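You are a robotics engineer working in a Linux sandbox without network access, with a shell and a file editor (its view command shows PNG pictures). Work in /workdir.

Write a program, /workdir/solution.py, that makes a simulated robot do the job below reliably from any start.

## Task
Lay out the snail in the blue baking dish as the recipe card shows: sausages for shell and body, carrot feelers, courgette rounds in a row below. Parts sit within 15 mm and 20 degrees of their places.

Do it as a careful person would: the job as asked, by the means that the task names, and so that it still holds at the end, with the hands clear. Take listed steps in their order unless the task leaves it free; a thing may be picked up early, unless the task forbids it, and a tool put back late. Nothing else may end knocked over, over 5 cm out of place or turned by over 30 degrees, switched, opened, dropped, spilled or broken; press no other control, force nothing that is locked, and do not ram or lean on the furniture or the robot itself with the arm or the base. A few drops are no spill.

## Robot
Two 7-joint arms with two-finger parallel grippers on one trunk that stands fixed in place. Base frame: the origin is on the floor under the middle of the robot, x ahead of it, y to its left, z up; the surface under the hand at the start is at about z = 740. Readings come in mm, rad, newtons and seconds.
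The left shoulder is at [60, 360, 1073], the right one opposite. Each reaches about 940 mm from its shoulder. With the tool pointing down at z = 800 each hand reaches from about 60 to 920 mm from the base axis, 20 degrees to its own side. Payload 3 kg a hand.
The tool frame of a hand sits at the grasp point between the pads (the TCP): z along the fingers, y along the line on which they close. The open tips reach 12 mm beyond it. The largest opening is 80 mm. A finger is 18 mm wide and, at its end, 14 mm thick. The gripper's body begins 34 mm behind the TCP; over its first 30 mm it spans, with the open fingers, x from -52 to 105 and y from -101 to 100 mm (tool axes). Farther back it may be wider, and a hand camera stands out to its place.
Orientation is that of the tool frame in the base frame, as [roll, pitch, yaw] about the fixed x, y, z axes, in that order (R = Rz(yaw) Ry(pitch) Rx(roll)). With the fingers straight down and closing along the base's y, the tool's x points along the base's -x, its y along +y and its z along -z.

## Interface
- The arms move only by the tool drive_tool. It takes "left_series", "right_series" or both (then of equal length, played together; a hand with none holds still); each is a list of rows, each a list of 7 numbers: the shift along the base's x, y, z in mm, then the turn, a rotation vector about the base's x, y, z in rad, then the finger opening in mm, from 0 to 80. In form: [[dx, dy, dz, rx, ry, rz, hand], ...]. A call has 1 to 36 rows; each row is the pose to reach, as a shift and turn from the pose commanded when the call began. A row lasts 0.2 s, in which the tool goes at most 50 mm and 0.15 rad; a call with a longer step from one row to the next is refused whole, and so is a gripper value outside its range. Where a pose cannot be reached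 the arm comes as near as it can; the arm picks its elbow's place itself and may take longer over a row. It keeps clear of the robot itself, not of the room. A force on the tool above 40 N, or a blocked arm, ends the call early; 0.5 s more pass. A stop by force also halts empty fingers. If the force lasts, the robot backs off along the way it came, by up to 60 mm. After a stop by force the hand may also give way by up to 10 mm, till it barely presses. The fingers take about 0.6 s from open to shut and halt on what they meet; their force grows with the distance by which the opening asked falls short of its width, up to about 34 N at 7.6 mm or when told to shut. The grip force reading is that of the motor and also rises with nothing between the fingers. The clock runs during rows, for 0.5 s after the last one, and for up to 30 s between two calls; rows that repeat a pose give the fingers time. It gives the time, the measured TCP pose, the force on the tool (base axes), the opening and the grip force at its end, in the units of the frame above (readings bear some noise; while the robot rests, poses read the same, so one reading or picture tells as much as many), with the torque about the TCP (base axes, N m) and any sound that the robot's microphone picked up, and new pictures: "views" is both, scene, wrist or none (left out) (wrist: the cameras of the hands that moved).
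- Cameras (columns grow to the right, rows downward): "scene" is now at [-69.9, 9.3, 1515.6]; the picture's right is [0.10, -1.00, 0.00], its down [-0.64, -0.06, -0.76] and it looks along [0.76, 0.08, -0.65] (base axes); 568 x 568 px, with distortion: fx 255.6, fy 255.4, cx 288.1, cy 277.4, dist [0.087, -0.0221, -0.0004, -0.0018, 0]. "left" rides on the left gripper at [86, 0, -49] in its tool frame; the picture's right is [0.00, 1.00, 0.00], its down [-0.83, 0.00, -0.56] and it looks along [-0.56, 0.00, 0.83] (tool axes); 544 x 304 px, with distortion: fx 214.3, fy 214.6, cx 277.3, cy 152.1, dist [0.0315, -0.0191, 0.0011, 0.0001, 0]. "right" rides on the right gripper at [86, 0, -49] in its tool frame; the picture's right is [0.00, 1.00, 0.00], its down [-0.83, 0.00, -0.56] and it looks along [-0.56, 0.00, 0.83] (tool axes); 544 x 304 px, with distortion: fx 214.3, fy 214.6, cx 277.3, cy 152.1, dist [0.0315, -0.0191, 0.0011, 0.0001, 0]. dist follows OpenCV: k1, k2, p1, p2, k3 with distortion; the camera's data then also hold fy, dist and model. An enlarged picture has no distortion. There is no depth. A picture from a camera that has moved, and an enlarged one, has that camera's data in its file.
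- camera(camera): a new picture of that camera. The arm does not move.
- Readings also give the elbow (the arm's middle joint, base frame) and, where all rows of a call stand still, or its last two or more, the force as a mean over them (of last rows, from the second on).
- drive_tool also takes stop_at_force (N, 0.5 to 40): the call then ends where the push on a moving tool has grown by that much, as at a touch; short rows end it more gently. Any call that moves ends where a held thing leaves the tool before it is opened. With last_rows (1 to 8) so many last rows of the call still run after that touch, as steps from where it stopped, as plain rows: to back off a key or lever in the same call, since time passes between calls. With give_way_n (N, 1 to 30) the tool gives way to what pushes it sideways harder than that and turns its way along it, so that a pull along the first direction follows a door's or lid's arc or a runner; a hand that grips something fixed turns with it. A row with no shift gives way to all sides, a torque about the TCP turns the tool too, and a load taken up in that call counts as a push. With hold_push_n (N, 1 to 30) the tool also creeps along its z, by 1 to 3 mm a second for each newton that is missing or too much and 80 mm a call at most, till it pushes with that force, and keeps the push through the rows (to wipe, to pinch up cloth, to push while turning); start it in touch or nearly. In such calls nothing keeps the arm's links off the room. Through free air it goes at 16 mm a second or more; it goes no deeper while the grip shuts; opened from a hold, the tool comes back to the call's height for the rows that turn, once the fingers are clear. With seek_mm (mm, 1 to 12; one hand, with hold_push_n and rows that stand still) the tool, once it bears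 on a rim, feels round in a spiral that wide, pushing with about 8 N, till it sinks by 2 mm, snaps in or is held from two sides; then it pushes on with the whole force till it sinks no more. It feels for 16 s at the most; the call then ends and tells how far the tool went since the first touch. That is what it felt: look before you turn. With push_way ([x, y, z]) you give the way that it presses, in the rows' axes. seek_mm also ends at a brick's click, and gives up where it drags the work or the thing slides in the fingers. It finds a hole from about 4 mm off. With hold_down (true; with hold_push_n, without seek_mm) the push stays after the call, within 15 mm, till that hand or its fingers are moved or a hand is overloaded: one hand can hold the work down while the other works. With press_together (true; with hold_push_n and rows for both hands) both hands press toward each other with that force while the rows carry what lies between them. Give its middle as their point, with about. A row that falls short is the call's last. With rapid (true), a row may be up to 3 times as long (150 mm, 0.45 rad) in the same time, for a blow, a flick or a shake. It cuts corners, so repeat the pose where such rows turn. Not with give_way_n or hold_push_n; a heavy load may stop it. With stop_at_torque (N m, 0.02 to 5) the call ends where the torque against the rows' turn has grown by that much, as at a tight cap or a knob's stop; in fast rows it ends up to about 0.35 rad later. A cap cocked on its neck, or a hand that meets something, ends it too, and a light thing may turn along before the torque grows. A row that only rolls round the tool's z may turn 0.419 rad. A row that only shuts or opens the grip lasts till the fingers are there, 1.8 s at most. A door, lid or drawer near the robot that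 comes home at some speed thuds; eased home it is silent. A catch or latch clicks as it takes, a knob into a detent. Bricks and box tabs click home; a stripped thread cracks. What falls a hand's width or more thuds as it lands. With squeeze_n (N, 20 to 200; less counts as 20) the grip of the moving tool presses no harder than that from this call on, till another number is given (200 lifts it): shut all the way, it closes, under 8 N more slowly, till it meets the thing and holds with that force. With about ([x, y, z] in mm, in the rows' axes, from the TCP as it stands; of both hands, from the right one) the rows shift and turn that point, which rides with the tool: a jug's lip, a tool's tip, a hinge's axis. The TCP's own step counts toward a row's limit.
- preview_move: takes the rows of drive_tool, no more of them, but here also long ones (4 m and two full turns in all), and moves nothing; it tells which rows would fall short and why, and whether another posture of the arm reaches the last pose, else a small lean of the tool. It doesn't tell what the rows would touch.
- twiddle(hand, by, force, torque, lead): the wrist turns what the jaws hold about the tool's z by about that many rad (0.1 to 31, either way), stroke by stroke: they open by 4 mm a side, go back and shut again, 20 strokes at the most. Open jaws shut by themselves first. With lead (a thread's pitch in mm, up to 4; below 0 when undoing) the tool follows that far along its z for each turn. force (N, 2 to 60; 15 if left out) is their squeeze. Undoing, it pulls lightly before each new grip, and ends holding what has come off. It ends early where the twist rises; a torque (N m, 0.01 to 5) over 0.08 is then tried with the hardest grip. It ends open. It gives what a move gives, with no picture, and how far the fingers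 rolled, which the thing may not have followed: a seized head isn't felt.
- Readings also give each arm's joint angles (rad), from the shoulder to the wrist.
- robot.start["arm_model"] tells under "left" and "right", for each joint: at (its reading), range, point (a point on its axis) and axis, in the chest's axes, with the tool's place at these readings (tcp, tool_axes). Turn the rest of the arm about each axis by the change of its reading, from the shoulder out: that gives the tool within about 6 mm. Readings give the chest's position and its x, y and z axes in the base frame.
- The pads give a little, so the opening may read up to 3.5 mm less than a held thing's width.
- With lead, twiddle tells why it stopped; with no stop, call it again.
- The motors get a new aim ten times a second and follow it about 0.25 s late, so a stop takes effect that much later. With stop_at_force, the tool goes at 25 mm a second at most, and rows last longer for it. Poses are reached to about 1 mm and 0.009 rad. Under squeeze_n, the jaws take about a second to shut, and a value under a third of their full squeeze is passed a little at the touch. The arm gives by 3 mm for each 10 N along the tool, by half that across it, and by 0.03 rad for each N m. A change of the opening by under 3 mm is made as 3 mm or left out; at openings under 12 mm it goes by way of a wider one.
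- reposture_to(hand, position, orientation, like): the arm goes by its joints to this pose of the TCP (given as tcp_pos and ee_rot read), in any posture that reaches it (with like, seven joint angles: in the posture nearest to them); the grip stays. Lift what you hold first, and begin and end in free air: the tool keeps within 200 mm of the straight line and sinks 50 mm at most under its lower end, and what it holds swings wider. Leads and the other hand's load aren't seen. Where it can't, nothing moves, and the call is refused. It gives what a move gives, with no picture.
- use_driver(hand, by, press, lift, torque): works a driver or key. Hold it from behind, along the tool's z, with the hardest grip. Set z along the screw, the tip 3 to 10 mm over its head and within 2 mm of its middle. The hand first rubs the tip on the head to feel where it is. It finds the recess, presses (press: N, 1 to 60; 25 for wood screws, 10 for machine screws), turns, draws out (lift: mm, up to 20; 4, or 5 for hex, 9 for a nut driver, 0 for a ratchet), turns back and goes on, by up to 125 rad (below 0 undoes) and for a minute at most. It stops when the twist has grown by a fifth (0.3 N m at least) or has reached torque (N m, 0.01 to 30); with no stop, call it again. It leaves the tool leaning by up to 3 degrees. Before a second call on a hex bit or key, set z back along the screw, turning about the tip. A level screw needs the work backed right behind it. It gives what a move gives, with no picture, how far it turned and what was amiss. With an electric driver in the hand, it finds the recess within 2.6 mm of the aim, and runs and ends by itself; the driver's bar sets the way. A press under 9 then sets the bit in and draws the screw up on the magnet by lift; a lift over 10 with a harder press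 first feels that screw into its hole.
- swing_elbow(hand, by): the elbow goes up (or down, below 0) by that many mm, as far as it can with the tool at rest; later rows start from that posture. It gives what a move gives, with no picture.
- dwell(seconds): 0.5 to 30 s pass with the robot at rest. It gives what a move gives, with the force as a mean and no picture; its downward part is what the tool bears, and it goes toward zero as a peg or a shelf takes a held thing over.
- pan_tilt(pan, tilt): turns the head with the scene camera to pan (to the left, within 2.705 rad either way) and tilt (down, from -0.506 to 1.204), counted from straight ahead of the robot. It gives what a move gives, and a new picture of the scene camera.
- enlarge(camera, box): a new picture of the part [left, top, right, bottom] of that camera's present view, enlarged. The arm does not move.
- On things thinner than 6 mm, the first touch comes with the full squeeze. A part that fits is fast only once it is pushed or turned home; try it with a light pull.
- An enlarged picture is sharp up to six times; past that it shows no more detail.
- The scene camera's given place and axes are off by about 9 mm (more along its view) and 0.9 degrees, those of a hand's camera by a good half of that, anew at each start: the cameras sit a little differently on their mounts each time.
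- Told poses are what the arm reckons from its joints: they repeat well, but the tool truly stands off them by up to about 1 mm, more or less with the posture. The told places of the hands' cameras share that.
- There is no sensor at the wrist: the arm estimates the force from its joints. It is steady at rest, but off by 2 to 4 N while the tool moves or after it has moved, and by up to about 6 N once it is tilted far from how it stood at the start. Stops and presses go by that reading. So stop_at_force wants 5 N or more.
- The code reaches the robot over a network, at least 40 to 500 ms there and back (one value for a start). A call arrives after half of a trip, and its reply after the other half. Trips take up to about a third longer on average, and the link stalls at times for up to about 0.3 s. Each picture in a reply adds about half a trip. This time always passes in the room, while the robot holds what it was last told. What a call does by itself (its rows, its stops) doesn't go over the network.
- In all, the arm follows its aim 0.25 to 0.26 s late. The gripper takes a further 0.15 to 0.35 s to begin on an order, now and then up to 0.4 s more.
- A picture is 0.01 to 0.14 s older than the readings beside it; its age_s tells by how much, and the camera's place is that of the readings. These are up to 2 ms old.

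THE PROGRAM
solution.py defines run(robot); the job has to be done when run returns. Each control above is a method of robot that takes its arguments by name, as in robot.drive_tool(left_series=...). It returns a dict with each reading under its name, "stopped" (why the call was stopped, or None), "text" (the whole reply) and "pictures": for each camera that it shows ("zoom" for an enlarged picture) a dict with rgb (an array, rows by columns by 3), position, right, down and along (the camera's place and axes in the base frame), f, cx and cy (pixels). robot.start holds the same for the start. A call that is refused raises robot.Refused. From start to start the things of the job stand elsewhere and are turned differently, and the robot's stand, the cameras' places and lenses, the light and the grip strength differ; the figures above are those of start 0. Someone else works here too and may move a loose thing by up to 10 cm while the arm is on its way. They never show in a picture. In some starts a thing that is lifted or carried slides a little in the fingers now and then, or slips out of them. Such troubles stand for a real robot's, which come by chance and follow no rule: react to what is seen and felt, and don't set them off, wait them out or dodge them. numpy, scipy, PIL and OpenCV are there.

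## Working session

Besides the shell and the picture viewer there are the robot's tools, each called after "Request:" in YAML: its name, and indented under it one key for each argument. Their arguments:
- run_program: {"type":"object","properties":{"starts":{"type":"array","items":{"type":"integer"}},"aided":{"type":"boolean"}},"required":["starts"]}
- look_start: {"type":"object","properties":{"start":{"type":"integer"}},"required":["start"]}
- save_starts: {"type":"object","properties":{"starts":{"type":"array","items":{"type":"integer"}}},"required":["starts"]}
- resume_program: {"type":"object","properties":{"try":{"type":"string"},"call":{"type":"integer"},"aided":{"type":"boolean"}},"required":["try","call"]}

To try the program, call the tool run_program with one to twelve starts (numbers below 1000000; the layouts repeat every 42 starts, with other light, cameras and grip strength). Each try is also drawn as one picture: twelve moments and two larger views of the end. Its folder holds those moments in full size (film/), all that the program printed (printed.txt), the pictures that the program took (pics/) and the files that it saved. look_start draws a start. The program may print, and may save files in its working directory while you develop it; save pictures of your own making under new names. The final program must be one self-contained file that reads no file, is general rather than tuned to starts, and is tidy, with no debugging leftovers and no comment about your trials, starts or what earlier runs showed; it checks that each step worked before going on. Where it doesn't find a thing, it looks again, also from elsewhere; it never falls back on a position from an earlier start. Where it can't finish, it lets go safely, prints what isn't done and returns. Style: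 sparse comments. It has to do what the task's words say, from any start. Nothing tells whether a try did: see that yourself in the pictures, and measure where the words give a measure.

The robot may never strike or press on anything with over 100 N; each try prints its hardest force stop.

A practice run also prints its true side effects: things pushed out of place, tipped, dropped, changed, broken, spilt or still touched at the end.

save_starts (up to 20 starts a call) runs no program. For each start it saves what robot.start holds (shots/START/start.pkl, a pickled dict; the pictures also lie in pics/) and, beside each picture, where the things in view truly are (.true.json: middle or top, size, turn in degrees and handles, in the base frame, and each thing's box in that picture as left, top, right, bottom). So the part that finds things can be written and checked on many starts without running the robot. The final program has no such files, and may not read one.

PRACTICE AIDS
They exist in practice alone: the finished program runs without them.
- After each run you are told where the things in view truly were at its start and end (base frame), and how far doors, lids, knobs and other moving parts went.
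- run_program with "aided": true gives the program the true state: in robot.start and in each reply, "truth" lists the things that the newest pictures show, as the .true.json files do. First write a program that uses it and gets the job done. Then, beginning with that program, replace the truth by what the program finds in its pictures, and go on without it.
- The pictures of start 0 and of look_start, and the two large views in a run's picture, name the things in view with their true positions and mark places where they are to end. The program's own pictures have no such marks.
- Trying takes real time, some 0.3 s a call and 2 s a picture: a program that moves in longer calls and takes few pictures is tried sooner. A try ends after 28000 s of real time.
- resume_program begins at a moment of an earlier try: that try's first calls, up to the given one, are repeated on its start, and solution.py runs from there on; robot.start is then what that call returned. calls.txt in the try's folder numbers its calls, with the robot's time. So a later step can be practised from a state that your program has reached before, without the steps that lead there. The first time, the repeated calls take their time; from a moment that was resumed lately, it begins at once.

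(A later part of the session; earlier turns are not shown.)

Request:
run_program:
  starts: [4,5,6,7,12,13]

```text
start 4: the program ran to its end; ended at 1123 s after 345 calls; force stops 0; side effects: none; picture: runs/016_start4/film.png
truly, at the start (base frame, mm): tight curled sausage middle [567.0, 501.0, 761.0], turned 75.0 degrees; horseshoe sausage middle [790.0, 425.0, 761.0], turned 0.0 degrees; short curved sausage middle [665.0, 435.0, 761.0], turned -32.0 degrees; short curved sausage middle [775.0, 597.0, 761.0], turned 84.0 degrees; long curved sausage middle [800.0, 502.0, 761.0], turned 0.0 degrees; long curved sausage middle [668.0, 583.0, 761.0], turned -178.0 degrees; straight sausage middle [504.0, -128.0, 749.0], turned -109.0 degrees; straight sausage middle [807.0, -254.0, 761.0], turned -149.0 degrees; carrot stick middle [911.0, -231.0, 746.0], turned 77.0 degrees; carrot stick middle [886.0, -122.0, 758.0], turned -109.0 degrees; courgette round middle [819.0, -80.0, 759.0], turned -20.0 degrees; courgette round middle [822.0, -171.0, 759.0], turned -148.0 degrees; courgette round middle [720.0, -75.0, 759.0], turned 10.0 degrees; courgette round middle [709.0, -256.0, 759.0], turned 94.0 degrees; courgette round middle [655.0, -75.0, 759.0], turned 110.0 degrees; courgette round middle [664.0, -134.0, 759.0], turned -18.0 degrees
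truly, at the end (base frame, mm): tight curled sausage middle [750.0, 193.0, 767.0], turned 174.0 degrees; horseshoe sausage middle [739.0, 234.0, 767.0], turned 0.0 degrees; short curved sausage middle [794.0, 171.0, 767.0], turned -134.0 degrees; short curved sausage middle [717.0, 167.0, 767.0], turned 136.0 degrees; long curved sausage middle [788.0, 259.0, 767.0], turned -45.0 degrees; long curved sausage middle [691.0, 259.0, 767.0], turned 45.0 degrees; straight sausage middle [669.0, 156.0, 767.0], turned -90.0 degrees; straight sausage middle [709.0, 81.0, 767.0], turned -22.0 degrees; carrot stick middle [783.0, 32.0, 764.0], turned 140.0 degrees; carrot stick middle [792.0, 83.0, 764.0], turned -162.0 degrees; courgette round middle [627.0, 222.0, 765.0], turned -35.0 degrees; courgette round middle [628.0, 269.0, 765.0], turned -57.0 degrees; courgette round middle [628.0, 118.0, 765.0], turned 126.0 degrees; courgette round middle [630.0, 317.0, 765.0], turned 133.0 degrees; courgette round middle [626.0, 19.0, 765.0], turned -139.0 degrees; courgette round middle [625.0, 171.0, 765.0], turned 101.0 degrees
The snail is laid out.

start 5: the program ran to its end; ended at 8296 s after 2411 calls; force stops 0; side effects: none; picture: runs/016_start5/film.png
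truly, at the start (base frame, mm): tight curled sausage middle [508.0, 505.0, 761.0], turned 94.0 degrees; horseshoe sausage middle [740.0, 375.0, 761.0], turned 0.0 degrees; short curved sausage middle [472.0, 319.0, 753.0], turned -164.0 degrees; short curved sausage middle [673.0, 445.0, 761.0], turned 3.0 degrees; long curved sausage middle [835.0, 398.0, 761.0], turned 106.0 degrees; long curved sausage middle [587.0, 562.0, 754.0], turned 5.0 degrees; straight sausage middle [541.0, -165.0, 761.0], turned -88.0 degrees; straight sausage middle [740.0, -272.0, 761.0], turned 0.0 degrees; carrot stick middle [794.0, -333.0, 746.0], turned -158.0 degrees; carrot stick middle [856.0, -277.0, 754.0], turned 151.0 degrees; courgette round middle [672.0, -322.0, 754.0], turned -75.0 degrees; courgette round middle [824.0, -193.0, 759.0], turned -111.0 degrees; courgette round middle [670.0, -125.0, 759.0], turned 10.0 degrees; courgette round middle [700.0, -227.0, 759.0], turned -105.0 degrees; courgette round middle [588.0, -104.0, 759.0], turned -178.0 degrees; courgette round middle [454.0, -144.0, 747.0], turned 9.0 degrees
truly, at the end (base frame, mm): tight curled sausage middle [703.0, 142.0, 767.0], turned -180.0 degrees; horseshoe sausage middle [688.0, 185.0, 767.0], turned 0.0 degrees; short curved sausage middle [472.0, 319.0, 753.0], turned -164.0 degrees; long curved sausage middle [835.0, 398.0, 761.0], turned 106.0 degrees; long curved sausage middle [587.0, 562.0, 754.0], turned 4.0 degrees; straight sausage middle [541.0, -165.0, 761.0], turned -88.0 degrees; straight sausage middle [740.0, -272.0, 761.0], turned 0.0 degrees; carrot stick middle [794.0, -333.0, 746.0], turned -158.0 degrees; carrot stick middle [856.0, -277.0, 754.0], turned 151.0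 degrees; courgette round middle [574.0, 270.0, 765.0], turned -35.0 degrees; courgette round middle [575.0, 221.0, 765.0], turned -18.0 degrees; courgette round middle [577.0, 71.0, 765.0], turned 123.0 degrees; courgette round middle [577.0, 170.0, 765.0], turned -119.0 degrees; courgette round middle [575.0, -30.0, 765.0], turned -61.0 degrees; courgette round middle [577.0, 120.0, 765.0], turned -156.0 degrees; courgette round middle [575.0, 20.0, 765.0], turned -77.0 degrees
l short.
Trouble: the left hand didn't get there: it fell short.
Trouble: the left hand didn't get there: it fell short.
Trouble: the left hand didn't get there: it fell short.
Trouble: the left hand didn't get there: it fell short.
Trouble: the left hand didn't get there: it fell short.
Trouble: the left hand didn't get there: it fell short.
Trouble: the left hand didn't get there: it fell short.
Trouble: the left hand didn't get there: it fell short.
Trouble: the left hand didn't get there: it fell short.
Trouble: the left hand didn't get there: it fell short.
Trouble: the left hand didn't get there: it fell short.
Trouble: the left hand didn't get there: it fell short.
Trouble: the left hand didn't get there: it fell short.
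Trouble: the left hand didn't get there: it fell short.
Trouble: the left hand didn't get there: it fell short.
Trouble: the left hand didn't get there: it fell short.
Trouble: the left hand didn't get there: it fell short.
Trouble: the left hand didn't get there: it fell short.
Trouble: the left hand didn't get there: it fell short.
Trouble: the left hand didn't get there: it fell short.
Trouble: the left hand didn't get there: it fell short.
Trouble: the left hand didn't get there: it fell short.
Trouble: the left hand didn't get there: it fell short.
Trouble: the left hand didn't get there: it fell short.
Trouble: the left hand didn't get there: it fell short.
Trouble: the left hand didn't get there: it fell short.
Trouble: the left hand didn't get there: it fell short.
Trouble: the left hand didn't get there: it fell short.
Trouble: the left hand didn't get there: it fell short.
Trouble: the left hand didn't get there: it fell short.
Trouble: the left hand didn't get there: it fell short.
Trouble: the left hand didn't get there: it fell short.
Trouble: the left hand didn't get there: it fell short.
Not done: the tight -24 mm right of and 35 mm above the dish's middle.
Not done: the long -85 mm right of and 63 mm above the dish's middle.
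Not done: the long -85 mm right of and -28 mm above the dish's middle.
Not done: the short -4 mm right of and 70 mm above the dish's middle.
Not done: the short -4 mm right of and -0 mm above the dish's middle.
Not done: the straight 12 mm right of and -53 mm above the dish's middle.
Not done: the straight 86 mm right of and -12 mm above the dish's middle.
Not done: the carrot 86 mm right of and 72 mm above the dish's middle.
Not done: the carrot 137 mm right of and 62 mm above the dish's middle.

start 6: the program ran to its end; ended at 551 s after 185 calls; force stops 0; side effects: none; picture: runs/016_start6/film.png
truly, at the start (base frame, mm): tight curled sausage middle [481.0, 199.0, 754.0], turned 171.0 degrees; horseshoe sausage middle [799.0, 225.0, 761.0], turned 9.0 degrees; short curved sausage middle [465.0, 138.0, 749.0], turned -114.0 degrees; short curved sausage middle [710.0, 362.0, 761.0], turned 26.0 degrees; long curved sausage middle [750.0, 302.0, 761.0], turned 0.0 degrees; long curved sausage middle [533.0, 300.0, 761.0], turned 154.0 degrees; straight sausage middle [556.0, -443.0, 761.0], turned 50.0 degrees; straight sausage middle [798.0, -426.0, 761.0], turned 147.0 degrees; carrot stick middle [800.0, -272.0, 758.0], turned -90.0 degrees; carrot stick middle [833.0, -353.0, 758.0], turned 58.0 degrees; courgette round middle [637.0, -370.0, 759.0], turned -44.0 degrees; courgette round middle [735.0, -347.0, 759.0], turned -40.0 degrees; courgette round middle [659.0, -264.0, 759.0], turned 44.0 degrees; courgette round middle [654.0, -468.0, 755.0], turned -1.0 degrees; courgette round middle [488.0, -184.0, 754.0], turned 159.0 degrees; courgette round middle [472.0, -245.0, 747.0], turned 66.0 degrees
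truly, at the end (base frame, mm): tight curled sausage middle [706.0, -7.0, 767.0], turned 179.0 degrees; horseshoe sausage middle [688.0, 34.0, 767.0], turned 0.0 degrees; short curved sausage middle [665.0, -29.0, 767.0], turned 134.0 degrees; short curved sausage middle [745.0, -30.0, 767.0], turned -134.0 degrees; long curved sausage middle [736.0, 59.0, 767.0], turned -45.0 degrees; long curved sausage middle [639.0, 59.0, 767.0], turned 45.0 degrees; straight sausage middle [618.0, -42.0, 767.0], turned 90.0 degrees; straight sausage middle [658.0, -116.0, 767.0], turned -22.0 degrees; carrot stick middle [743.0, -117.0, 764.0], turned -162.0 degrees; carrot stick middle [732.0, -168.0, 764.0], turned 140.0 degrees; courgette round middle [577.0, 20.0, 765.0], turned -59.0 degrees; courgette round middle [578.0, 69.0, 765.0], turned -38.0 degrees; courgette round middle [576.0, -28.0, 765.0], turned 100.0 degrees; courgette round middle [575.0, 120.0, 765.0], turned -18.0 degrees; courgette round middle [578.0, -130.0, 765.0], turned -178.0 degrees; courgette round middle [578.0, -82.0, 765.0], turned -168.0 degrees
Trouble: the right hand didn't get there: stopped in row 12 (right hand): the held thing left the tool; the commanded pose is now the measured one.
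Trouble: the right hand didn't get there: stopped in row 2 (right hand): the held thing left the tool; the commanded pose is now the measured one.
The snail is laid out.

start 7: the program ran to its end; ended at 913 s after 253 calls; force stops 0; side effects: none; picture: runs/016_start7/film.png
truly, at the start (base frame, mm): tight curled sausage middle [530.0, 510.0, 752.0], turned 69.0 degrees; horseshoe sausage middle [775.0, 444.0, 761.0], turned -160.0 degrees; short curved sausage middle [651.0, 516.0, 761.0], turned 136.0 degrees; short curved sausage middle [730.0, 561.0, 761.0], turned -102.0 degrees; long curved sausage middle [908.0, 494.0, 749.0], turned -88.0 degrees; long curved sausage middle [515.0, 404.0, 749.0], turned -111.0 degrees; straight sausage middle [577.0, -204.0, 761.0], turned -109.0 degrees; straight sausage middle [863.0, -251.0, 761.0], turned 1.0 degrees; carrot stick middle [850.0, -72.0, 758.0], turned -90.0 degrees; carrot stick middle [897.0, -92.0, 756.0], turned 164.0 degrees; courgette round middle [785.0, -75.0, 759.0], turned -90.0 degrees; courgette round middle [791.0, -173.0, 759.0], turned 62.0 degrees; courgette round middle [705.0, -141.0, 759.0], turned 81.0 degrees; courgette round middle [781.0, -268.0, 755.0], turned -105.0 degrees; courgette round middle [543.0, 108.0, 756.0], turned -88.0 degrees; courgette round middle [514.0, -24.0, 747.0], turned 2.0 degrees
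truly, at the end (base frame, mm): tight curled sausage middle [755.0, 193.0, 767.0], turned -180.0 degrees; horseshoe sausage middle [738.0, 233.0, 767.0], turned 0.0 degrees; short curved sausage middle [794.0, 169.0, 767.0], turned -136.0 degrees; short curved sausage middle [716.0, 168.0, 767.0], turned 136.0 degrees; long curved sausage middle [932.0, 527.0, 749.0], turned -100.0 degrees; long curved sausage middle [787.0, 257.0, 767.0], turned -45.0 degrees; straight sausage middle [668.0, 156.0, 767.0], turned -90.0 degrees; straight sausage middle [709.0, 81.0, 767.0], turned -22.0 degrees; carrot stick middle [792.0, 84.0, 764.0], turned 18.0 degrees; carrot stick middle [782.0, 32.0, 764.0], turned -40.0 degrees; courgette round middle [623.0, 170.0, 765.0], turned 135.0 degrees; courgette round middle [626.0, 270.0, 765.0], turned 94.0 degrees; courgette round middle [625.0, 218.0, 765.0], turned -13.0 degrees; courgette round middle [623.0, 319.0, 765.0], turned -75.0 degrees; courgette round middle [625.0, 68.0, 765.0], turned -128.0 degrees; courgette round middle [627.0, 118.0, 765.0], turned 150.0 degrees
Trouble: the long can't be gripped.
Trouble: the long can't be gripped.
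Trouble: the long can't be gripped.
Trouble: the long can't be gripped.
Trouble: the long can't be gripped.
Trouble: the long can't be gripped.
Trouble: the long can't be gripped.
Trouble: the long can't be gripped.
Not done: the long -85 mm right of and -28 mm above the dish's middle.

start 12: the program ran to its end; ended at 664 s after 194 calls; force stops 0; side effects: none; picture: runs/016_start12/film.png
truly, at the start (base frame, mm): tight curled sausage middle [542.0, 243.0, 761.0], turned -120.0 degrees; horseshoe sausage middle [771.0, 219.0, 761.0], turned 2.0 degrees; short curved sausage middle [617.0, 305.0, 761.0], turned -171.0 degrees; short curved sausage middle [784.0, 304.0, 761.0], turned 52.0 degrees; long curved sausage middle [857.0, 270.0, 749.0], turned 89.0 degrees; long curved sausage middle [549.0, 365.0, 761.0], turned -12.0 degrees; straight sausage middle [559.0, -409.0, 761.0], turned -156.0 degrees; straight sausage middle [846.0, -339.0, 760.0], turned 179.0 degrees; carrot stick middle [761.0, -385.0, 758.0], turned -81.0 degrees; carrot stick middle [694.0, -476.0, 746.0], turned 1.0 degrees; courgette round middle [763.0, -267.0, 759.0], turned 24.0 degrees; courgette round middle [687.0, -348.0, 759.0], turned 81.0 degrees; courgette round middle [851.0, -282.0, 754.0], turned -50.0 degrees; courgette round middle [834.0, -421.0, 759.0], turned -68.0 degrees; courgette round middle [629.0, -324.0, 759.0], turned 178.0 degrees; courgette round middle [472.0, -210.0, 747.0], turned 175.0 degrees
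truly, at the end (base frame, mm): tight curled sausage middle [703.0, -8.0, 767.0], turned 177.0 degrees; horseshoe sausage middle [689.0, 34.0, 767.0], turned 0.0 degrees; short curved sausage middle [666.0, -32.0, 767.0], turned 135.0 degrees; short curved sausage middle [746.0, -28.0, 767.0], turned -134.0 degrees; long curved sausage middle [640.0, 58.0, 767.0], turned 45.0 degrees; long curved sausage middle [738.0, 60.0, 767.0], turned -44.0 degrees; straight sausage middle [620.0, -44.0, 767.0], turned -90.0 degrees; straight sausage middle [658.0, -117.0, 767.0], turned 158.0 degrees; carrot stick middle [742.0, -115.0, 764.0], turned 18.0 degrees; carrot stick middle [735.0, -168.0, 764.0], turned -40.0 degrees; courgette round middle [577.0, -30.0, 765.0], turned 109.0 degrees; courgette round middle [575.0, 23.0, 765.0], turned 5.0 degrees; courgette round middle [575.0, 119.0, 765.0], turned -111.0 degrees; courgette round middle [578.0, 71.0, 765.0], turned -135.0 degrees; courgette round middle [578.0, -130.0, 765.0], turned 160.0 degrees; courgette round middle [576.0, -180.0, 765.0], turned 53.0 degrees
The snail is laid out.

start 13: the program ran to its end; ended at 678 s after 200 calls; force stops 0; side effects: none; picture: runs/016_start13/film.png
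truly, at the start (base frame, mm): tight curled sausage middle [501.0, 437.0, 761.0], turned 19.0 degrees; horseshoe sausage middle [800.0, 426.0, 761.0], turned -97.0 degrees; short curved sausage middle [486.0, 330.0, 749.0], turned 90.0 degrees; short curved sausage middle [723.0, 566.0, 761.0], turned -9.0 degrees; long curved sausage middle [817.0, 539.0, 761.0], turned -86.0 degrees; long curved sausage middle [482.0, 528.0, 749.0], turned -80.0 degrees; straight sausage middle [540.0, -204.0, 761.0], turned 179.0 degrees; straight sausage middle [863.0, -166.0, 749.0], turned -83.0 degrees; carrot stick middle [689.0, -217.0, 758.0], turned -121.0 degrees; carrot stick middle [747.0, -176.0, 758.0], turned 90.0 degrees; courgette round middle [783.0, -96.0, 759.0], turned -107.0 degrees; courgette round middle [680.0, -146.0, 759.0], turned -102.0 degrees; courgette round middle [760.0, -267.0, 756.0], turned 158.0 degrees; courgette round middle [664.0, -75.0, 759.0], turned -9.0 degrees; courgette round middle [494.0, -45.0, 756.0], turned -96.0 degrees; courgette round middle [605.0, -147.0, 759.0], turned 160.0 degrees
truly, at the end (base frame, mm): tight curled sausage middle [699.0, 193.0, 767.0], turned 173.0 degrees; horseshoe sausage middle [687.0, 234.0, 767.0], turned 1.0 degrees; short curved sausage middle [664.0, 168.0, 767.0], turned 134.0 degrees; short curved sausage middle [742.0, 171.0, 767.0], turned -135.0 degrees; long curved sausage middle [739.0, 256.0, 767.0], turned -46.0 degrees; long curved sausage middle [638.0, 259.0, 767.0], turned 45.0 degrees; straight sausage middle [620.0, 157.0, 767.0], turned 90.0 degrees; straight sausage middle [658.0, 80.0, 767.0], turned 158.0 degrees; carrot stick middle [732.0, 32.0, 764.0], turned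 140.0 degrees; carrot stick middle [742.0, 82.0, 764.0], turned -162.0 degrees; courgette round middle [578.0, 218.0, 765.0], turned -84.0 degrees; courgette round middle [573.0, 274.0, 765.0], turned -109.0 degrees; courgette round middle [574.0, 320.0, 765.0], turned -160.0 degrees; courgette round middle [577.0, 118.0, 765.0], turned 19.0 degrees; courgette round middle [576.0, 20.0, 765.0], turned -38.0 degrees; courgette round middle [576.0, 169.0, 765.0], turned 160.0 degrees
The snail is laid out.
```

```bash
cd /workdir; echo == 5; grep -v "direct True" runs/016_start5/debug.txt | head -24 | cut -c1-170; tail -1 runs/016_start5/debug.txt; echo == 7; grep -v "direct True" runs/016_start7/debug.txt | egrep -v "try|relay costs|aim cost" | cut -c1-170 | head -40; echo == 4;  grep -v "direct True" runs/016_start4/debug.txt | egrep -v "relay costs|aim cost" | cut -c1-150 | head -60
```

```text
== 5
[59]    held True 0.90 [2.4 0.  3.9] [-0.  -0.3  0. ] 32.3
[62]   right takes round [ 672.1 -322.6  753.8] tilt 25 cost 2.9 direct False lean 15
[65]    relay costs [1.9 2.1 2.1 2.1 2.1 2.1]
[69] ('round', -150, -95.3, 0) try 2
[74]    held True 0.69 [-1.2 -0.   0.8] [ 0. -0. -0.] 33.0
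[91]    track tight [702.7 142.7 767. ] known False 0.0 0.00
[96] !! Trouble: the left hand didn't get there: it fell short.
[101] !! Trouble: the left hand didn't get there: it fell short.
[106] !! Trouble: the left hand didn't get there: it fell short.
[111] !! Trouble: the left hand didn't get there: it fell short.
[116] !! Trouble: the left hand didn't get there: it fell short.
[121] !! Trouble: the left hand didn't get there: it fell short.
[126] !! Trouble: the left hand didn't get there: it fell short.
[131] !! Trouble: the left hand didn't get there: it fell short.
[136] !! Trouble: the left hand didn't get there: it fell short.
[141] !! Trouble: the left hand didn't get there: it fell short.
[146] !! Trouble: the left hand didn't get there: it fell short.
[151] !! Trouble: the left hand didn't get there: it fell short.
[156] !! Trouble: the left hand didn't get there: it fell short.
[161] !! Trouble: the left hand didn't get there: it fell short.
[166] !! Trouble: the left hand didn't get there: it fell short.
[171] !! Trouble: the left hand didn't get there: it fell short.
[176] !! Trouble: the left hand didn't get there: it fell short.
[181] !! Trouble: the left hand didn't get there: it fell short.
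[2411] real 8205 s, cpu 474 s
== 7
[58]    track round [622.4 170.  765. ] known True 2.6 0.00
[58]   right takes round [ 791.1 -173.3  759. ] tilt 0 cost 2.8 direct False lean 0
[75]    track round [621.  167.8 765. ] known True 2.7 0.00
[75]   right takes round [ 780.7 -268.7  754.5] tilt 31 cost 3.6 direct False lean 13
[88]    held True 0.46 [-1.1  0.   0.8] [ 0.1  0.  -0. ] 33.1
[99]   left takes tight [530.1 508.3 752.4] tilt 43 cost 4.0 direct False lean 15
[114]    track tight [754.4 191.7 767. ] known False 0.0 0.00
[121]    held True 0.64 [0.  0.1 0.3] [-2.4 -0.  -0. ] 18.0
[124]   nudge long [906.9 491.9 746.7] now 1000.0 then 7.1
[133]   nudge long [923.9 523.9 749. ] now 1000.0 then 8.0
[142] !! Trouble: the long can't be gripped.
[142] !! Trouble: the long can't be gripped.
[142] !! Trouble: the long can't be gripped.
[142] !! Trouble: the long can't be gripped.
[142] !! Trouble: the long can't be gripped.
[142] !! Trouble: the long can't be gripped.
[142] !! Trouble: the long can't be gripped.
[142] !! Trouble: the long can't be gripped.
[171]   right takes carrot [849.  -72.2 758.5] tilt 0 cost 8.9 direct False lean 14
[180]    dish in doubt
[192]    track horseshoe [736.7 231.2 767. ] known True 2.9 0.03
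[192]   nudge carrot [897.5 -92.  755. ] now 6.0 then 3.4
[201]   right takes carrot [901.8 -92.9 752.6] tilt 25 cost 11.0 direct False lean 24
[210]    dish in doubt
[218]    dish in doubt
[253] END ro:2/0 ro:1/0 ro:3/0 ro:1/0 ro:2/0 ro:3/0 ro:0/0 ho:1/0 ti:1/0 lo:4/0 sh:6/1 sh:7/1 st:1/0 st:3/0 ca:1/1 ca:0/0 DISH 718.7960205986127 168.3470162031507 0.00401
[253] !! Not done: the long -85 mm right of and -28 mm above the dish's middle.
[253] real 1598 s, cpu 455 s
== 4
[48]    track round [627.   70.9 765. ] known False 0.0 0.00
[60]   right takes round [ 823.3 -170.2  759. ] tilt 0 cost 2.7 direct False lean 7
[67] ('round', -100, -95.3, 0) try 2
[75]   right takes round [ 710.1 -255.9  759. ] tilt 0 cost 2.8 direct False lean 0
[83] ('round', -150, -95.3, 0) try 2
[88]    held True 0.62 [-0.  -0.3 -0. ] [ 4.3 -0.4  0. ] 33.0
[127]    dish in doubt
[131]    held True 0.91 [ 4.9 -0.1 12.6] [-0.  27.   0.2] 17.8
[135]    track short [742.  107.5 767. ] known True 4.1 0.00
[135] ('short', -4.4, 69.8, -45) try 2
[139]    dish in doubt
[143]    held True 0.53 [ 4.2 -0.  11.3] [ 0.  25.9  0.1] 17.8
[147]    track short [741.6 107.4 767. ] known True 4.2 0.00
[147] ('short', -4.4, 69.8, -45) try 3
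[151]    dish in doubt
[155]    held True 0.73 [ 4.7 -0.1 12. ] [-0.  26.4  0.4] 17.7
[159]    track short [741.3 108.  767. ] known True 4.0 0.01
[159] ('short', -4.4, 69.8, -45) try 4
[163]    dish in doubt
[167]    held True 0.95 [ 4.9 -0.1 12.6] [-0.  27.3  0.4] 17.8
[171]    track short [741.9 107.9 767. ] known True 4.2 0.00
[171] ('short', -4.4, 69.8, -45) try 5
[175]    dish in doubt
[179]    held True 0.78 [ 5.1 -0.1 13. ] [-0.  27.4  0.3] 17.8
[183]    track short [741.9 108.2 767. ] known True 3.8 0.01
[183] ('short', -4.4, 69.8, -45) try 6
[187]    dish in doubt
[191]    held True 0.83 [ 5.  -0.1 12.8] [-0.  27.7  0.3] 17.8
[192]    held True 0.87 [-1.5  0.   0.8] [-0. -0.  0.] 17.8
[195] ('short', -4.4, 69.8, -45) try 7
[199]    dish in doubt
[203]    held True 0.36 [ 2.6 -0.   8.1] [ 0.  19.4  0.1] 17.8
[204]    held True 0.39 [-1.1  0.1  1.5] [-0.5  0.2  0. ] 17.8
[207] ('short', -4.4, 69.8, -45) try 8
[211]    dish in doubt
[215]    held True 0.91 [ 4.9 -0.1 12.5] [-0.  27.6  0.4] 17.8
[219]    track short [740.9 108.  767. ] known True 3.1 0.02
[219] ('short', -4.4, 69.8, -45) try 9
[223]    dish in doubt
[227]    held True 0.54 [ 4.5 -0.1 11.9] [-0.  25.8  0.4] 17.8
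[231]    track short [741.6 107.4 767. ] known True 3.8 0.00
[231] ('short', -4.4, 69.8, -45) try 10
[235]    dish in doubt
[239]    held True 0.94 [ 4.7 -0.1 12.2] [-0.  27.1  0.2] 17.8
[240]    held True 0.87 [-1.5  0.   0.8] [-0. -0.  0.] 17.8
[243] ('short', -4.4, 69.8, -45) try 11
[247]    dish in doubt
[251]    held True 0.37 [ 0.3  0.  -7.2] [ -0.2 -21.4  -0. ] 17.8
[252]    dish in doubt
[259]    track round [628.2 222.1 765. ] known True 2.8 0.00
[259] ('short', -4.4, 69.8, -45) try 12
[263]    dish in doubt
[267]    held False 0.70 [-0. -0.  0.] [ 0. -0.  0.] 17.8
[270]   left takes short [776.5 596.  761. ] tilt 0 cost 2.5 direct False lean 0
[277] ('short', -4.4, -0.5, -135) try 2
[289]    set-down stop [ 0.3 -0.3  2.4] 
[291]    track round [630.7 220.9 765. ] known True 2.7 0.00
[299]    track horseshoe [739.8 232.3 767. ] known True 5.9 0.01
[299]    track tight [751.1 191.8 767. ] known True 3.0 0.09
[299]    track short [794.5 170.7 767. ] known True 2.8 0.00
```

```bash
cd /workdir; ls; wc -l src/*.py; cat build.sh
```

```text
base1.py
build.sh
cal1.py
collect1.py
d1.py
d2.py
dishes.pkl
dishfit.py
dist.py
lib.py
m2.py
m3.py
mont.py
pics
pics.py
plan.py
replay.py
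rl.py
runs
shots
solution.py
src
start0
stats.py
t_dish.py
t_held.py
t_held2.py
t_held3.py
t_held4.py
t_held5.py
t_nudge.py
t_perc.py
t_plan.py
t_shape.py
t_shape2.py
t_x.py
tmp
util.py
v1.py
v2.py
v3.py
v4.py
v5.py
vis.py
  330 src/a_geom.py
  412 src/b_vision.py
  133 src/c_arm.py
   17 src/collect.py
  259 src/d_plan.py
  382 src/e_job.py
   54 src/z_dev.py
 1587 total
#!/bin/sh
cat src/[a-d]_*.py > lib.py
cat src/[a-e]_*.py src/z_dev.py > solution.py
python -m pyflakes solution.py 2>/dev/null; python -c "import solution"
```

```bash
cd /workdir; cat src/a_geom.py src/c_arm.py
```

```text
"""Lay out the sausage snail of the recipe card in the blue baking dish. Lengths are in mm."""
import copy

import cv2
import numpy as np
from scipy.ndimage import binary_fill_holes, map_coordinates, uniform_filter1d
from scipy.spatial.transform import Rotation

TABLE_Z, BOARD_Z, FLOOR_Z, RIM_Z = 740.0, 752.0, 758.0, 792.0
UP = np.array([0.0, 0.0, 1.0])
DOWN = np.diag([-1.0, 1.0, -1.0])
TIP = 12.4

# The card's view from above, step by step: kind, middle (right of and above the dish's middle), turn in degrees.
RECIPE = [
    [("round", x, -95.3, 0) for x in (150, 100, 50, 0, -50, -100, -150)],
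    [("horseshoe", -64.0, 17.8, 90), ("tight", -24.0, 34.8, -90), ("long", -85.1, 63.1, 45),
     ("long", -85.2, -27.5, 135), ("short", -4.4, 69.8, -45), ("short", -4.4, -0.5, -135)],
    [("straight", 12.5, -52.6, 0), ("straight", 85.5, -12.0, 68), ("carrot", 86.0, 71.6, 108),
     ("carrot", 137.3, 61.5, 50)],
]


# ---------------------------------------------------------------- geometry

def norm(a):
    return np.linalg.norm(a, axis=-1)


def unit(a):
    return a / (norm(a)[..., None] + 1e-12)


def dot(a, b):
    return (a * b).sum(-1)


def rot(vector):
    vector = np.array(vector, float)
    return Rotation.from_rotvec(vector.reshape(-1, 3)).as_matrix().reshape(*vector.shape, 3)


def inverse(matrix):
    return np.swapaxes(matrix, -1, -2)


def turned(matrix, vector):
    return (matrix @ vector[..., None])[..., 0]


def rotvec(matrix):
    return Rotation.from_matrix(matrix).as_rotvec()


def rot_z(angle):
    return rot(np.multiply.outer(angle, UP))


def wrap(angle):
    return (angle + np.pi) % (2 * np.pi) - np.pi


def swing(a, b):
    """The shortest turn from direction a to direction b, as a rotation vector."""
    axis = np.cross(a, b)
    return unit(axis) * np.arctan2(norm(axis), dot(a, b))[..., None]


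def rect_distance(points, hx, hy, corner=0.0):
    x, y = abs(points[..., 0]) - hx + corner, abs(points[..., 1]) - hy + corner
    return np.hypot(np.maximum(x, 0), np.maximum(y, 0)) + np.minimum(np.maximum(x, y), 0) - corner


def extrude(flat, height):
    return np.hypot(np.maximum(flat, 0), np.maximum(height, 0)) + np.minimum(np.maximum(flat, height), 0)


def rect_loop(hx, hy, corner, step):
    """Points round a rounded rectangle, and their outward normals."""
    points, normals = [], []
    for i, signs in enumerate([(1, 1, 0), (-1, 1, 0), (-1, -1, 0), (1, -1, 0)]):
        centre = np.array([hx - corner, hy - corner, 0]) * signs
        for a in (i + np.linspace(0, 1, 7 if corner else 2)) * np.pi / 2:
            normals.append(np.array([np.cos(a), np.sin(a), 0]))
            points.append(centre + corner * normals[-1])
        start, normal, length = points[-1], normals[-1], 2 * ((hy if i % 2 else hx) - corner)
        for s in np.linspace(0, length, int(length / step) + 2)[1:-1]:
            points.append(start + s * np.cross(UP, normal))
            normals.append(normal)
    return np.array(points), np.array(normals)


def facing(normals, outward):
    return normals * np.where(dot(normals, outward) < 0, -1, 1)[:, None]


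class Tube:
    """A sausage: an arc along x that bulges toward +y, with round ends."""
    colour, radius, half_height = "meat", 9.3, 9.0

    def __init__(self, bend, half_length):
        self.bend, self.half_length, self.half_angle = bend, half_length, half_length / bend
        self.hub = -bend * (1 + np.cos(self.half_angle)) / 2
        self.beads, self.tangents = self.spine(np.linspace(-half_length, half_length, 15))
        self.bead_radius = self.radius
        ball = unit(np.array([(x, y, z) for x in (-1, 0, 1) for y in (-1, 0, 1) for z in (-1, 0, 1) if x or y or z]))
        self.skin = (self.beads[:, None] + ball * [self.radius, self.radius, self.half_height]).reshape(-1, 3)
        self.skin = self.skin[self.distance(self.skin) > -0.6]

    def spine(self, s):
        a = np.asarray(s) / self.bend
        return (np.stack([self.bend * np.sin(a), self.hub + self.bend * np.cos(a), 0 * a], -1),
                np.stack([np.cos(a), -np.sin(a), 0 * a], -1))

    def distance(self, points):
        x, y = points[..., 0], points[..., 1] - self.hub
        a = np.clip(np.arctan2(x, y), -self.half_angle, self.half_angle)
        return np.sqrt((x - self.bend * np.sin(a)) ** 2 + (y - self.bend * np.cos(a)) ** 2
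                       + points[..., 2] ** 2) - self.radius

    def grips(self):
        """Places to grip, the directions along the pads there, and their costs."""
        if self.bend < 25:
            return np.array([self.beads[7], self.beads[0] * (0, 1, 0)]), np.eye(3)[:2], np.array([0, 0.8])
        s = np.linspace(-1, 1, 13)
        return *self.spine(s * (self.half_length - 3)), 0.4 * s ** 2 + 0.8 * s ** 6

    def extent(self, centre, along, across):
        """From where to where the part reaches across a grip, between the pads."""
        beads = self.spine(np.linspace(-1, 1, 61) * self.half_length)[0] - centre[:, None]
        square = self.radius ** 2 - np.maximum(abs(dot(beads, along[:, None])) - 9, 0) ** 2
        middle, half = dot(beads, across[:, None]), np.where(square > 0, np.sqrt(abs(square)), -np.inf)
        return (middle - half).min(1), (middle + half).max(1)

    def outline(self, eye):
        sight = unit(self.beads - eye)
        side = unit(np.cross(self.tangents, sight))
        centres, normals = [self.beads, self.beads], [side, -side]
        a = np.linspace(0, np.pi, 9)[1:-1, None]
        for i, way in ((0, -1), (-1, 1)):
            centres.append(np.tile(self.beads[i], (len(a), 1)))
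            normals.append(np.cos(a) * side[i] + way * np.sin(a) * np.cross(sight[i], side[i]))
        normals = np.vstack(normals)
        points = np.vstack(centres) + self.radius * normals
        free = norm(np.cross(self.beads - eye, unit(points - eye)[:, None])).min(1) > self.radius - 0.4
        return points[free], normals[free]


class Slab:
    """An upright prism on a rounded rectangle."""

    def __init__(self, colour, hx, hy, corner, half_height, step=5.0):
        self.colour, self.size, self.half_height = colour, (hx, hy, corner), half_height
        self.loop, self.normals = rect_loop(hx, hy, corner, step)
        self.skin = np.vstack([self.loop + z * half_height * UP for z in (-1, 0, 1)])
        self.beads, self.bead_radius = (self.loop - 0.8 * half_height * self.normals)[::2], 1.25 * half_height

    def distance(self, points):
        return extrude(rect_distance(points, *self.size), abs(points[..., 2]) - self.half_height)

    def grips(self):
        if self.size[2]:
            return np.zeros((12, 3)), rot_z(np.arange(12) * np.pi / 12)[..., 0], np.zeros(12)
        centres = np.vstack([np.outer(np.arange(-18, 19, 6), (1, 0, 0)), np.outer((-6, -3, 0, 3, 6), (0, 1, 0))])
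        return centres, np.eye(3)[[0] * 7 + [1] * 5], norm(centres / (18, 6, 1)) ** 2 + np.repeat((0, 0.6), (7, 5))

    def extent(self, centre, along, across):
        reach = dot(self.skin - centre[:, None], across[:, None])
        return reach.min(1), reach.max(1)

    def outline(self, eye):
        front = dot(self.loop - eye, self.normals) < 0
        points, normals = [], []
        for way in (1, -1):
            edge = self.loop + way * self.half_height * UP
            shown = front != (way * eye[2] > self.half_height)
            across = unit(np.cross(np.cross(UP, self.normals), edge - eye))
            points.append(edge[shown])
            normals.append(facing(across, self.normals + way * UP)[shown])
        flip = front != np.roll(front, 1)
        for z in (-0.5, 0, 0.5):
            edge = (self.loop + np.roll(self.loop, 1, 0))[flip] / 2 + z * self.half_height * UP
            points.append(edge)
            normals.append(facing(unit(np.cross(UP, edge - eye)), edge))
        return np.vstack(points), np.vstack(normals)


class Dish:
    """Its origin is the middle of the rim."""
    colour, size, half_height = "blue", (135.0, 190.0, 25.0), RIM_Z - 2.5 - BOARD_Z

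    def __init__(self):
        self.loop, self.normals = rect_loop(*self.size, 12.0)

    def distance(self, points):
        flat, z = rect_distance(points, *self.size), points[..., 2]
        return np.minimum(extrude(abs(flat + 0.5) - 3.5, z - 2.5), extrude(flat, z + RIM_Z - 2.5 - FLOOR_Z))

    def outline(self, eye):
        sight = unit(self.loop - eye)
        normals = facing(unit(np.cross(np.cross(UP, self.normals), sight)), self.normals)
        shown = dot(sight, self.normals) > -0.12
        return (self.loop + 2.5 * normals)[shown], normals[shown]


SHAPES = {
    "long": Tube(71.0, 44.2), "short": Tube(54.3, 31.0), "horseshoe": Tube(37.0, 46.8), "tight": Tube(20.2, 19.4),
    "straight": Tube(1e4, 38.2), "carrot": Slab("orange", 25, 6.5, 0, 6.5), "round": Slab("green", 18, 18, 18, 7),
    "board": Slab("white", 170, 430, 0, 6, 20.0), "dish": Dish(),
}
PERIOD = {"round": np.pi / 12, "straight": np.pi, "carrot": np.pi}


class Body:
    def __init__(self, kind, p=(0, 0, 0), R=np.eye(3)):
        self.kind, self.shape = kind, SHAPES[kind]
        self.p, self.R = np.array(p, float), R
        self.flat, self.known, self.views, self.searches, self.relays = True, False, [], 0, 0

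    def moved(self, p, R):
        other = copy.copy(self)
        other.p, other.R = np.array(p, float), R
        return other

    def local(self, points):
        return (points - self.p) @ self.R

    def world(self, points):
        return points @ self.R.T + self.p

    def distance(self, points):
        return self.shape.distance(self.local(points))

    @property
    def yaw(self):
        return np.arctan2(self.R[1, 0], self.R[0, 0])

    @property
    def tilt(self):
        return np.arccos(min(abs(self.R[2, 2]), 1.0))

    def face_up(self):
        """Of the poses that look alike, take the one with z uppermost."""
        if self.kind == "straight":
            y = unit(np.cross(UP, self.R[:, 0]))
            self.R = np.column_stack([self.R[:, 0], y, np.cross(self.R[:, 0], y)])
        elif self.kind == "carrot":
            self.R = max((self.R @ rot([k * np.pi / 2, 0, 0]) for k in range(4)), key=lambda R: R[2, 2])
        elif self.R[2, 2] < 0:
            self.R = self.R @ DOWN

    def offset(self, other):
        """How far apart two poses of a part are, in mm and rad."""
        period = PERIOD.get(self.kind, 2 * np.pi)
        turn = abs((self.yaw - other.yaw + period / 2) % period - period / 2)
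        return norm(self.p - other.p), 0.0 if self.kind == "round" else turn


class World:
    """The table with the board, the dish, the card that leans behind them, and the parts."""
    CARD_FOOT, CARD_MIDDLE, CARD_HALF, CARD_LEAN = 198.0, 17.0, 218.0, 0.34

    def __init__(self, x, y, yaw):
        self.dish = Body("dish", (x, y, RIM_Z - 2.5), rot_z(yaw))
        self.board = Body("board", (x, y, BOARD_Z - 6), rot_z(yaw))
        self.parts = [Body(slot[0]) for step in RECIPE for slot in step]

    def goal(self, slot):
        kind, right, above, turn = slot
        p = self.dish.world(np.array([above, -right, 0.0]))
        p[2] = FLOOR_Z + SHAPES[kind].half_height
        return Body(kind, p, rot_z(self.dish.yaw + np.radians(turn - 90)))

    def level(self, points):
        on_board = rect_distance(self.board.local(points), *self.board.shape.size) < 0
        in_dish = rect_distance(self.dish.local(points), *Dish.size) < 0
        return np.where(in_dish, FLOOR_Z, np.where(on_board, BOARD_Z, TABLE_Z))

    def behind_card(self, local):
        return (local[..., 0] - self.CARD_FOOT - self.CARD_LEAN * (local[..., 2] + 6)) / np.hypot(1, self.CARD_LEAN)

    def card_distance(self, points):
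        local = self.board.local(points)
        return extrude(-self.behind_card(local), abs(local[..., 1] - self.CARD_MIDDLE) - self.CARD_HALF) - 3

    def fixed_distance(self, points):
        return np.minimum.reduce([points[..., 2] - TABLE_Z, self.board.distance(points), self.dish.distance(points),
                                  self.card_distance(points)])

    def others(self, skip=None):
        return [part for part in self.parts if part.known and part is not skip]

    def part_distance(self, points, skip=None):
        result = np.full(points.shape[:-1], 60.0)
        x, y = np.ascontiguousarray(points[..., 0]), np.ascontiguousarray(points[..., 1])
        low = points[..., 2] < 815
        for part in self.others(skip):
            near = low & (abs(x - part.p[0]) < 85) & (abs(y - part.p[1]) < 85)
            result[near] = np.minimum(result[near], part.distance(points[near]))
        return result

    def distance(self, points, skip=None):
        return np.minimum(self.fixed_distance(points), self.part_distance(points, skip))

    def hidden(self, eye, points):
        """Whether the board's edge, the dish's wall or the card stands between the eye and the points."""
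        def sight_at(z):
            return points + (eye - points) * ((z - points[:, 2]) / (eye[2] - points[:, 2]))[:, None]
        board = (points[:, 2] < BOARD_Z - 0.5) & (self.board.distance(sight_at(BOARD_Z)) < 1)
        foot, rim = (rect_distance(self.dish.local(q), *Dish.size) for q in (points, sight_at(RIM_Z)))
        wall = (points[:, 2] < RIM_Z - 8) & ((foot * rim < 0) | (abs(rim) < 6))
        a, b = self.board.local(points), self.board.local(eye)
        depth_a, depth_b = self.behind_card(a), self.behind_card(b)
        crossing = a[:, 1] + (b[1] - a[:, 1]) * depth_a / np.maximum(depth_a - depth_b, 1e-6)
        return board | wall | ((depth_a > 0) & (abs(crossing - self.CARD_MIDDLE) < self.CARD_HALF))


def finger_points(opening):
    """The outline of both fingers in the tool frame: a block at the tip, flaring out toward the hand."""
    one = [(x, y, z) for x in (-9, -3, 3, 9) for y, z in
           ((0, TIP), (7, TIP), (14, TIP), (14, 7), (14, 2), (14, -3), (17.5, -9), (21, -15), (24.5, -21), (29, -29))]
    one = np.array(one + [(x, 0, 5) for x in (-9, 9)], float)
    one = one + np.multiply.outer(np.asarray(opening) / 2, (0, 1, 0))[..., None, :]
    return np.concatenate([one, one * (1, -1, 1)], -2)


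HAND_POINTS = np.vstack([rect_loop(30, 101, 0, 16)[0] - 34 * UP, rect_loop(52, 101, 0, 40)[0] - 62 * UP,
                         rect_loop(20, 23, 0, 16)[0] + (86, 0, -36), rect_loop(24, 23, 0, 30)[0] + (94, 0, -70),
                         rect_loop(11, 60, 0, 16)[0] + (-41, 0, -40)]
                        + [rect_loop(60, 60, 60, 99)[0][::4] - z * UP for z in (130, 200, 260)])


# ---------------------------------------------------------------- arms

class Mishap(Exception):
    """A step went wrong; the job looks again and retries."""


def tool_frame(yaw, lean=(0, 0, 0)):
    return rot(lean) @ rot_z(yaw) @ DOWN


def carried(points, p, R):
    """Points of the tool frame, in the base frame for each of the tool's poses."""
    return points @ inverse(R) + p[..., None, :]


class Arm:
    def __init__(self, robot, name, side):
        self.robot, self.name, self.side, self.camera = robot, name, side, Camera()
        self.shoulder = np.array(robot.start["chest position"]) + (60, 360 * side, 0)
        self.rest = np.array([480.0, 560.0 * side, 1020.0])
        self.read(robot.start)
        self.aim_p, self.aim_R, self.grip = self.p, self.R, 80.0
        self.load, self.hold, self.view = None, None, None

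    def read(self, reply):
        self.p = np.array(reply[self.name + "_tcp_pos"], float)
        self.R = Rotation.from_euler("xyz", reply[self.name + "_ee_rot"]).as_matrix()
        self.opening = float(reply[self.name + "_opening"])

    def angles(self, p, R):
        """The tool's lean, its yaw, and how far that is from the middle of the wrist's range."""
        lean, way = swing(-UP, R[..., 2]), p - self.shoulder
        level = rot(-lean) @ R
        middle = np.arctan2(way[..., 1], way[..., 0]) - 0.98 * self.side
        twist = wrap(np.arctan2(-level[..., 1, 0], -level[..., 0, 0]) - middle)
        return lean, middle + twist, twist

    def slack(self, p, R):
        """How far a pose is inside the limits of the arm's stretch and of the wrist's roll."""
        way = p - 207 * R[..., 2] - self.shoulder
        stretch = np.hypot(dot(way, R[..., 2]), norm(np.cross(way, R[..., 2])) - 88)
        return np.minimum(719.4 - stretch, 150 * (2.58 - abs(self.angles(p, R)[2])))

    def path(self, *poses):
        """Rows, as places and orientations, on straight lines from the first pose through the others."""
        keys = [np.r_[p, np.hstack(self.angles(p, R)[:2])] for p, R in poses]
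        rows = [keys[0][None]]
        for a, b in zip(keys, keys[1:]):
            count = max(norm(b[:3] - a[:3]) / 34, (norm(b[3:6] - a[3:6]) + abs(b[6] - a[6])) / 0.11)
            rows.append(np.linspace(a, b, int(count + 0.99) + 1)[1:])
        rows = np.vstack(rows)
        return rows[:, :3], tool_frame(rows[:, 6], rows[:, 3:6])

    def follow(self, places, frames, look=False, **options):
        """Drive through the rows; gives the reason of an early stop, or None."""
        rows = list(zip(places, frames))
        gripping = not self.load and abs(self.opening - self.grip) > 3 and len(rows) > 1
        rows = rows[1:] + rows[-1:] * max(1, gripping * (7 - len(rows)))
        while rows:
            base_p = self.aim_p + 0.3 * (self.p - self.aim_p)
            base_R = rot(0.3 * rotvec(self.R @ self.aim_R.T)) @ self.aim_R
            series = []
            while rows and len(series) < 36 and not (series and norm(np.array(series[-1][3:6])) > 2.3):
                self.aim_p, self.aim_R = rows.pop(0)
                series.append(np.r_[self.aim_p - base_p, rotvec(self.aim_R @ base_R.T), self.grip].tolist())
            views = "wrist" if look and not rows else "none"
            reply = self.robot.drive_tool(**{self.name + "_series": series}, views=views, **options)
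            self.read(reply)
            if reply["stopped"] or not self.at(self.aim_p, self.aim_R):
                self.aim_p, self.aim_R = self.p, self.R
                return reply["stopped"] or "it fell short"
        if look:
            self.see(reply)
        return None

    def see(self, reply=None):
        if self.name not in (reply or {}).get("pictures", {}):
            reply = self.robot.camera(camera=self.name)
        self.view = View(reply["pictures"][self.name], self.camera, (self.p, self.R, self.opening))
        return self.view

    def move(self, *poses, **options):
        return self.follow(*self.path((self.aim_p, self.aim_R), *poses), **options)

        self.grip = float(np.clip(opening, 0, 80))
        for _ in range(3):
            before = self.opening
            self.move(squeeze_n=20)
            if abs(self.opening - self.grip) < 2 or abs(self.opening - before) < 0.5 or not self.grip:
                break

    def at(self, p, R):
        return norm(self.p - p) < 7 and norm(rotvec(self.R @ R.T)) < 0.07

    def outline(self):
        """Points on the hand and on what it holds, in the tool frame."""
        load = [carried(self.load.shape.skin, self.hold.held_p[0], self.hold.held_R[0])] if self.load else []
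        return np.vstack([HAND_POINTS, finger_points(max(self.grip, self.opening)), *load])

    def travel(self, world, p, R, look=False):
        """Go to the pose above the dish's rim and clear of the card."""
        outline, routes = self.outline(), []

        def lifted(places, frames):
            lowest = carried(outline, places, frames)[..., 2].min(-1)
            return places + np.multiply.outer(np.maximum(RIM_Z + 12 - lowest, 0), UP), frames

        start, end = lifted(self.aim_p, self.aim_R), lifted(p, R)
        for pull in (0, 40, 90, 150, 220):
            vias = [(q - (pull, 0, 0), frame) for q, frame in (start, end)]
            legs = self.path((self.aim_p, self.aim_R), start), lifted(*self.path(start, *vias, end)), self.path(end, (p, R))
            places, frames = (np.concatenate([leg[k][i > 0:] for i, leg in enumerate(legs)]) for k in (0, 1))
            room = world.card_distance(carried(outline, places, frames)).min(-1)
            margin = min(room.min() - min(room[0], room[-1], 20), self.slack(places, frames)[1:].min(initial=0))
            routes.append((min(margin, -1), places, frames))
            if margin >= -1:
                break
        stop = self.follow(*max(routes, key=lambda route: route[0])[1:], look=look)
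        if stop:
            raise Mishap(f"the {self.name} hand didn't get there: {stop}")

    def look(self, world, p, turn=0.0, lean=0.0):
        """A view from that place or a nearer one; turn and outward lean count from the way from the shoulder."""
        way = unit((p - self.shoulder) * (1, 1, 0))
        R = tool_frame(np.arctan2(way[1], way[0]) + self.side * turn, lean * np.cross(way, UP))
        for p in p - np.arange(0, 400, 10)[:, None] * way:
            if self.slack(p, R) > 15 and world.card_distance(carried(self.outline(), p, R)).min() > 20:
                break
        self.travel(world, p, R, look=True)
        return self.view
```

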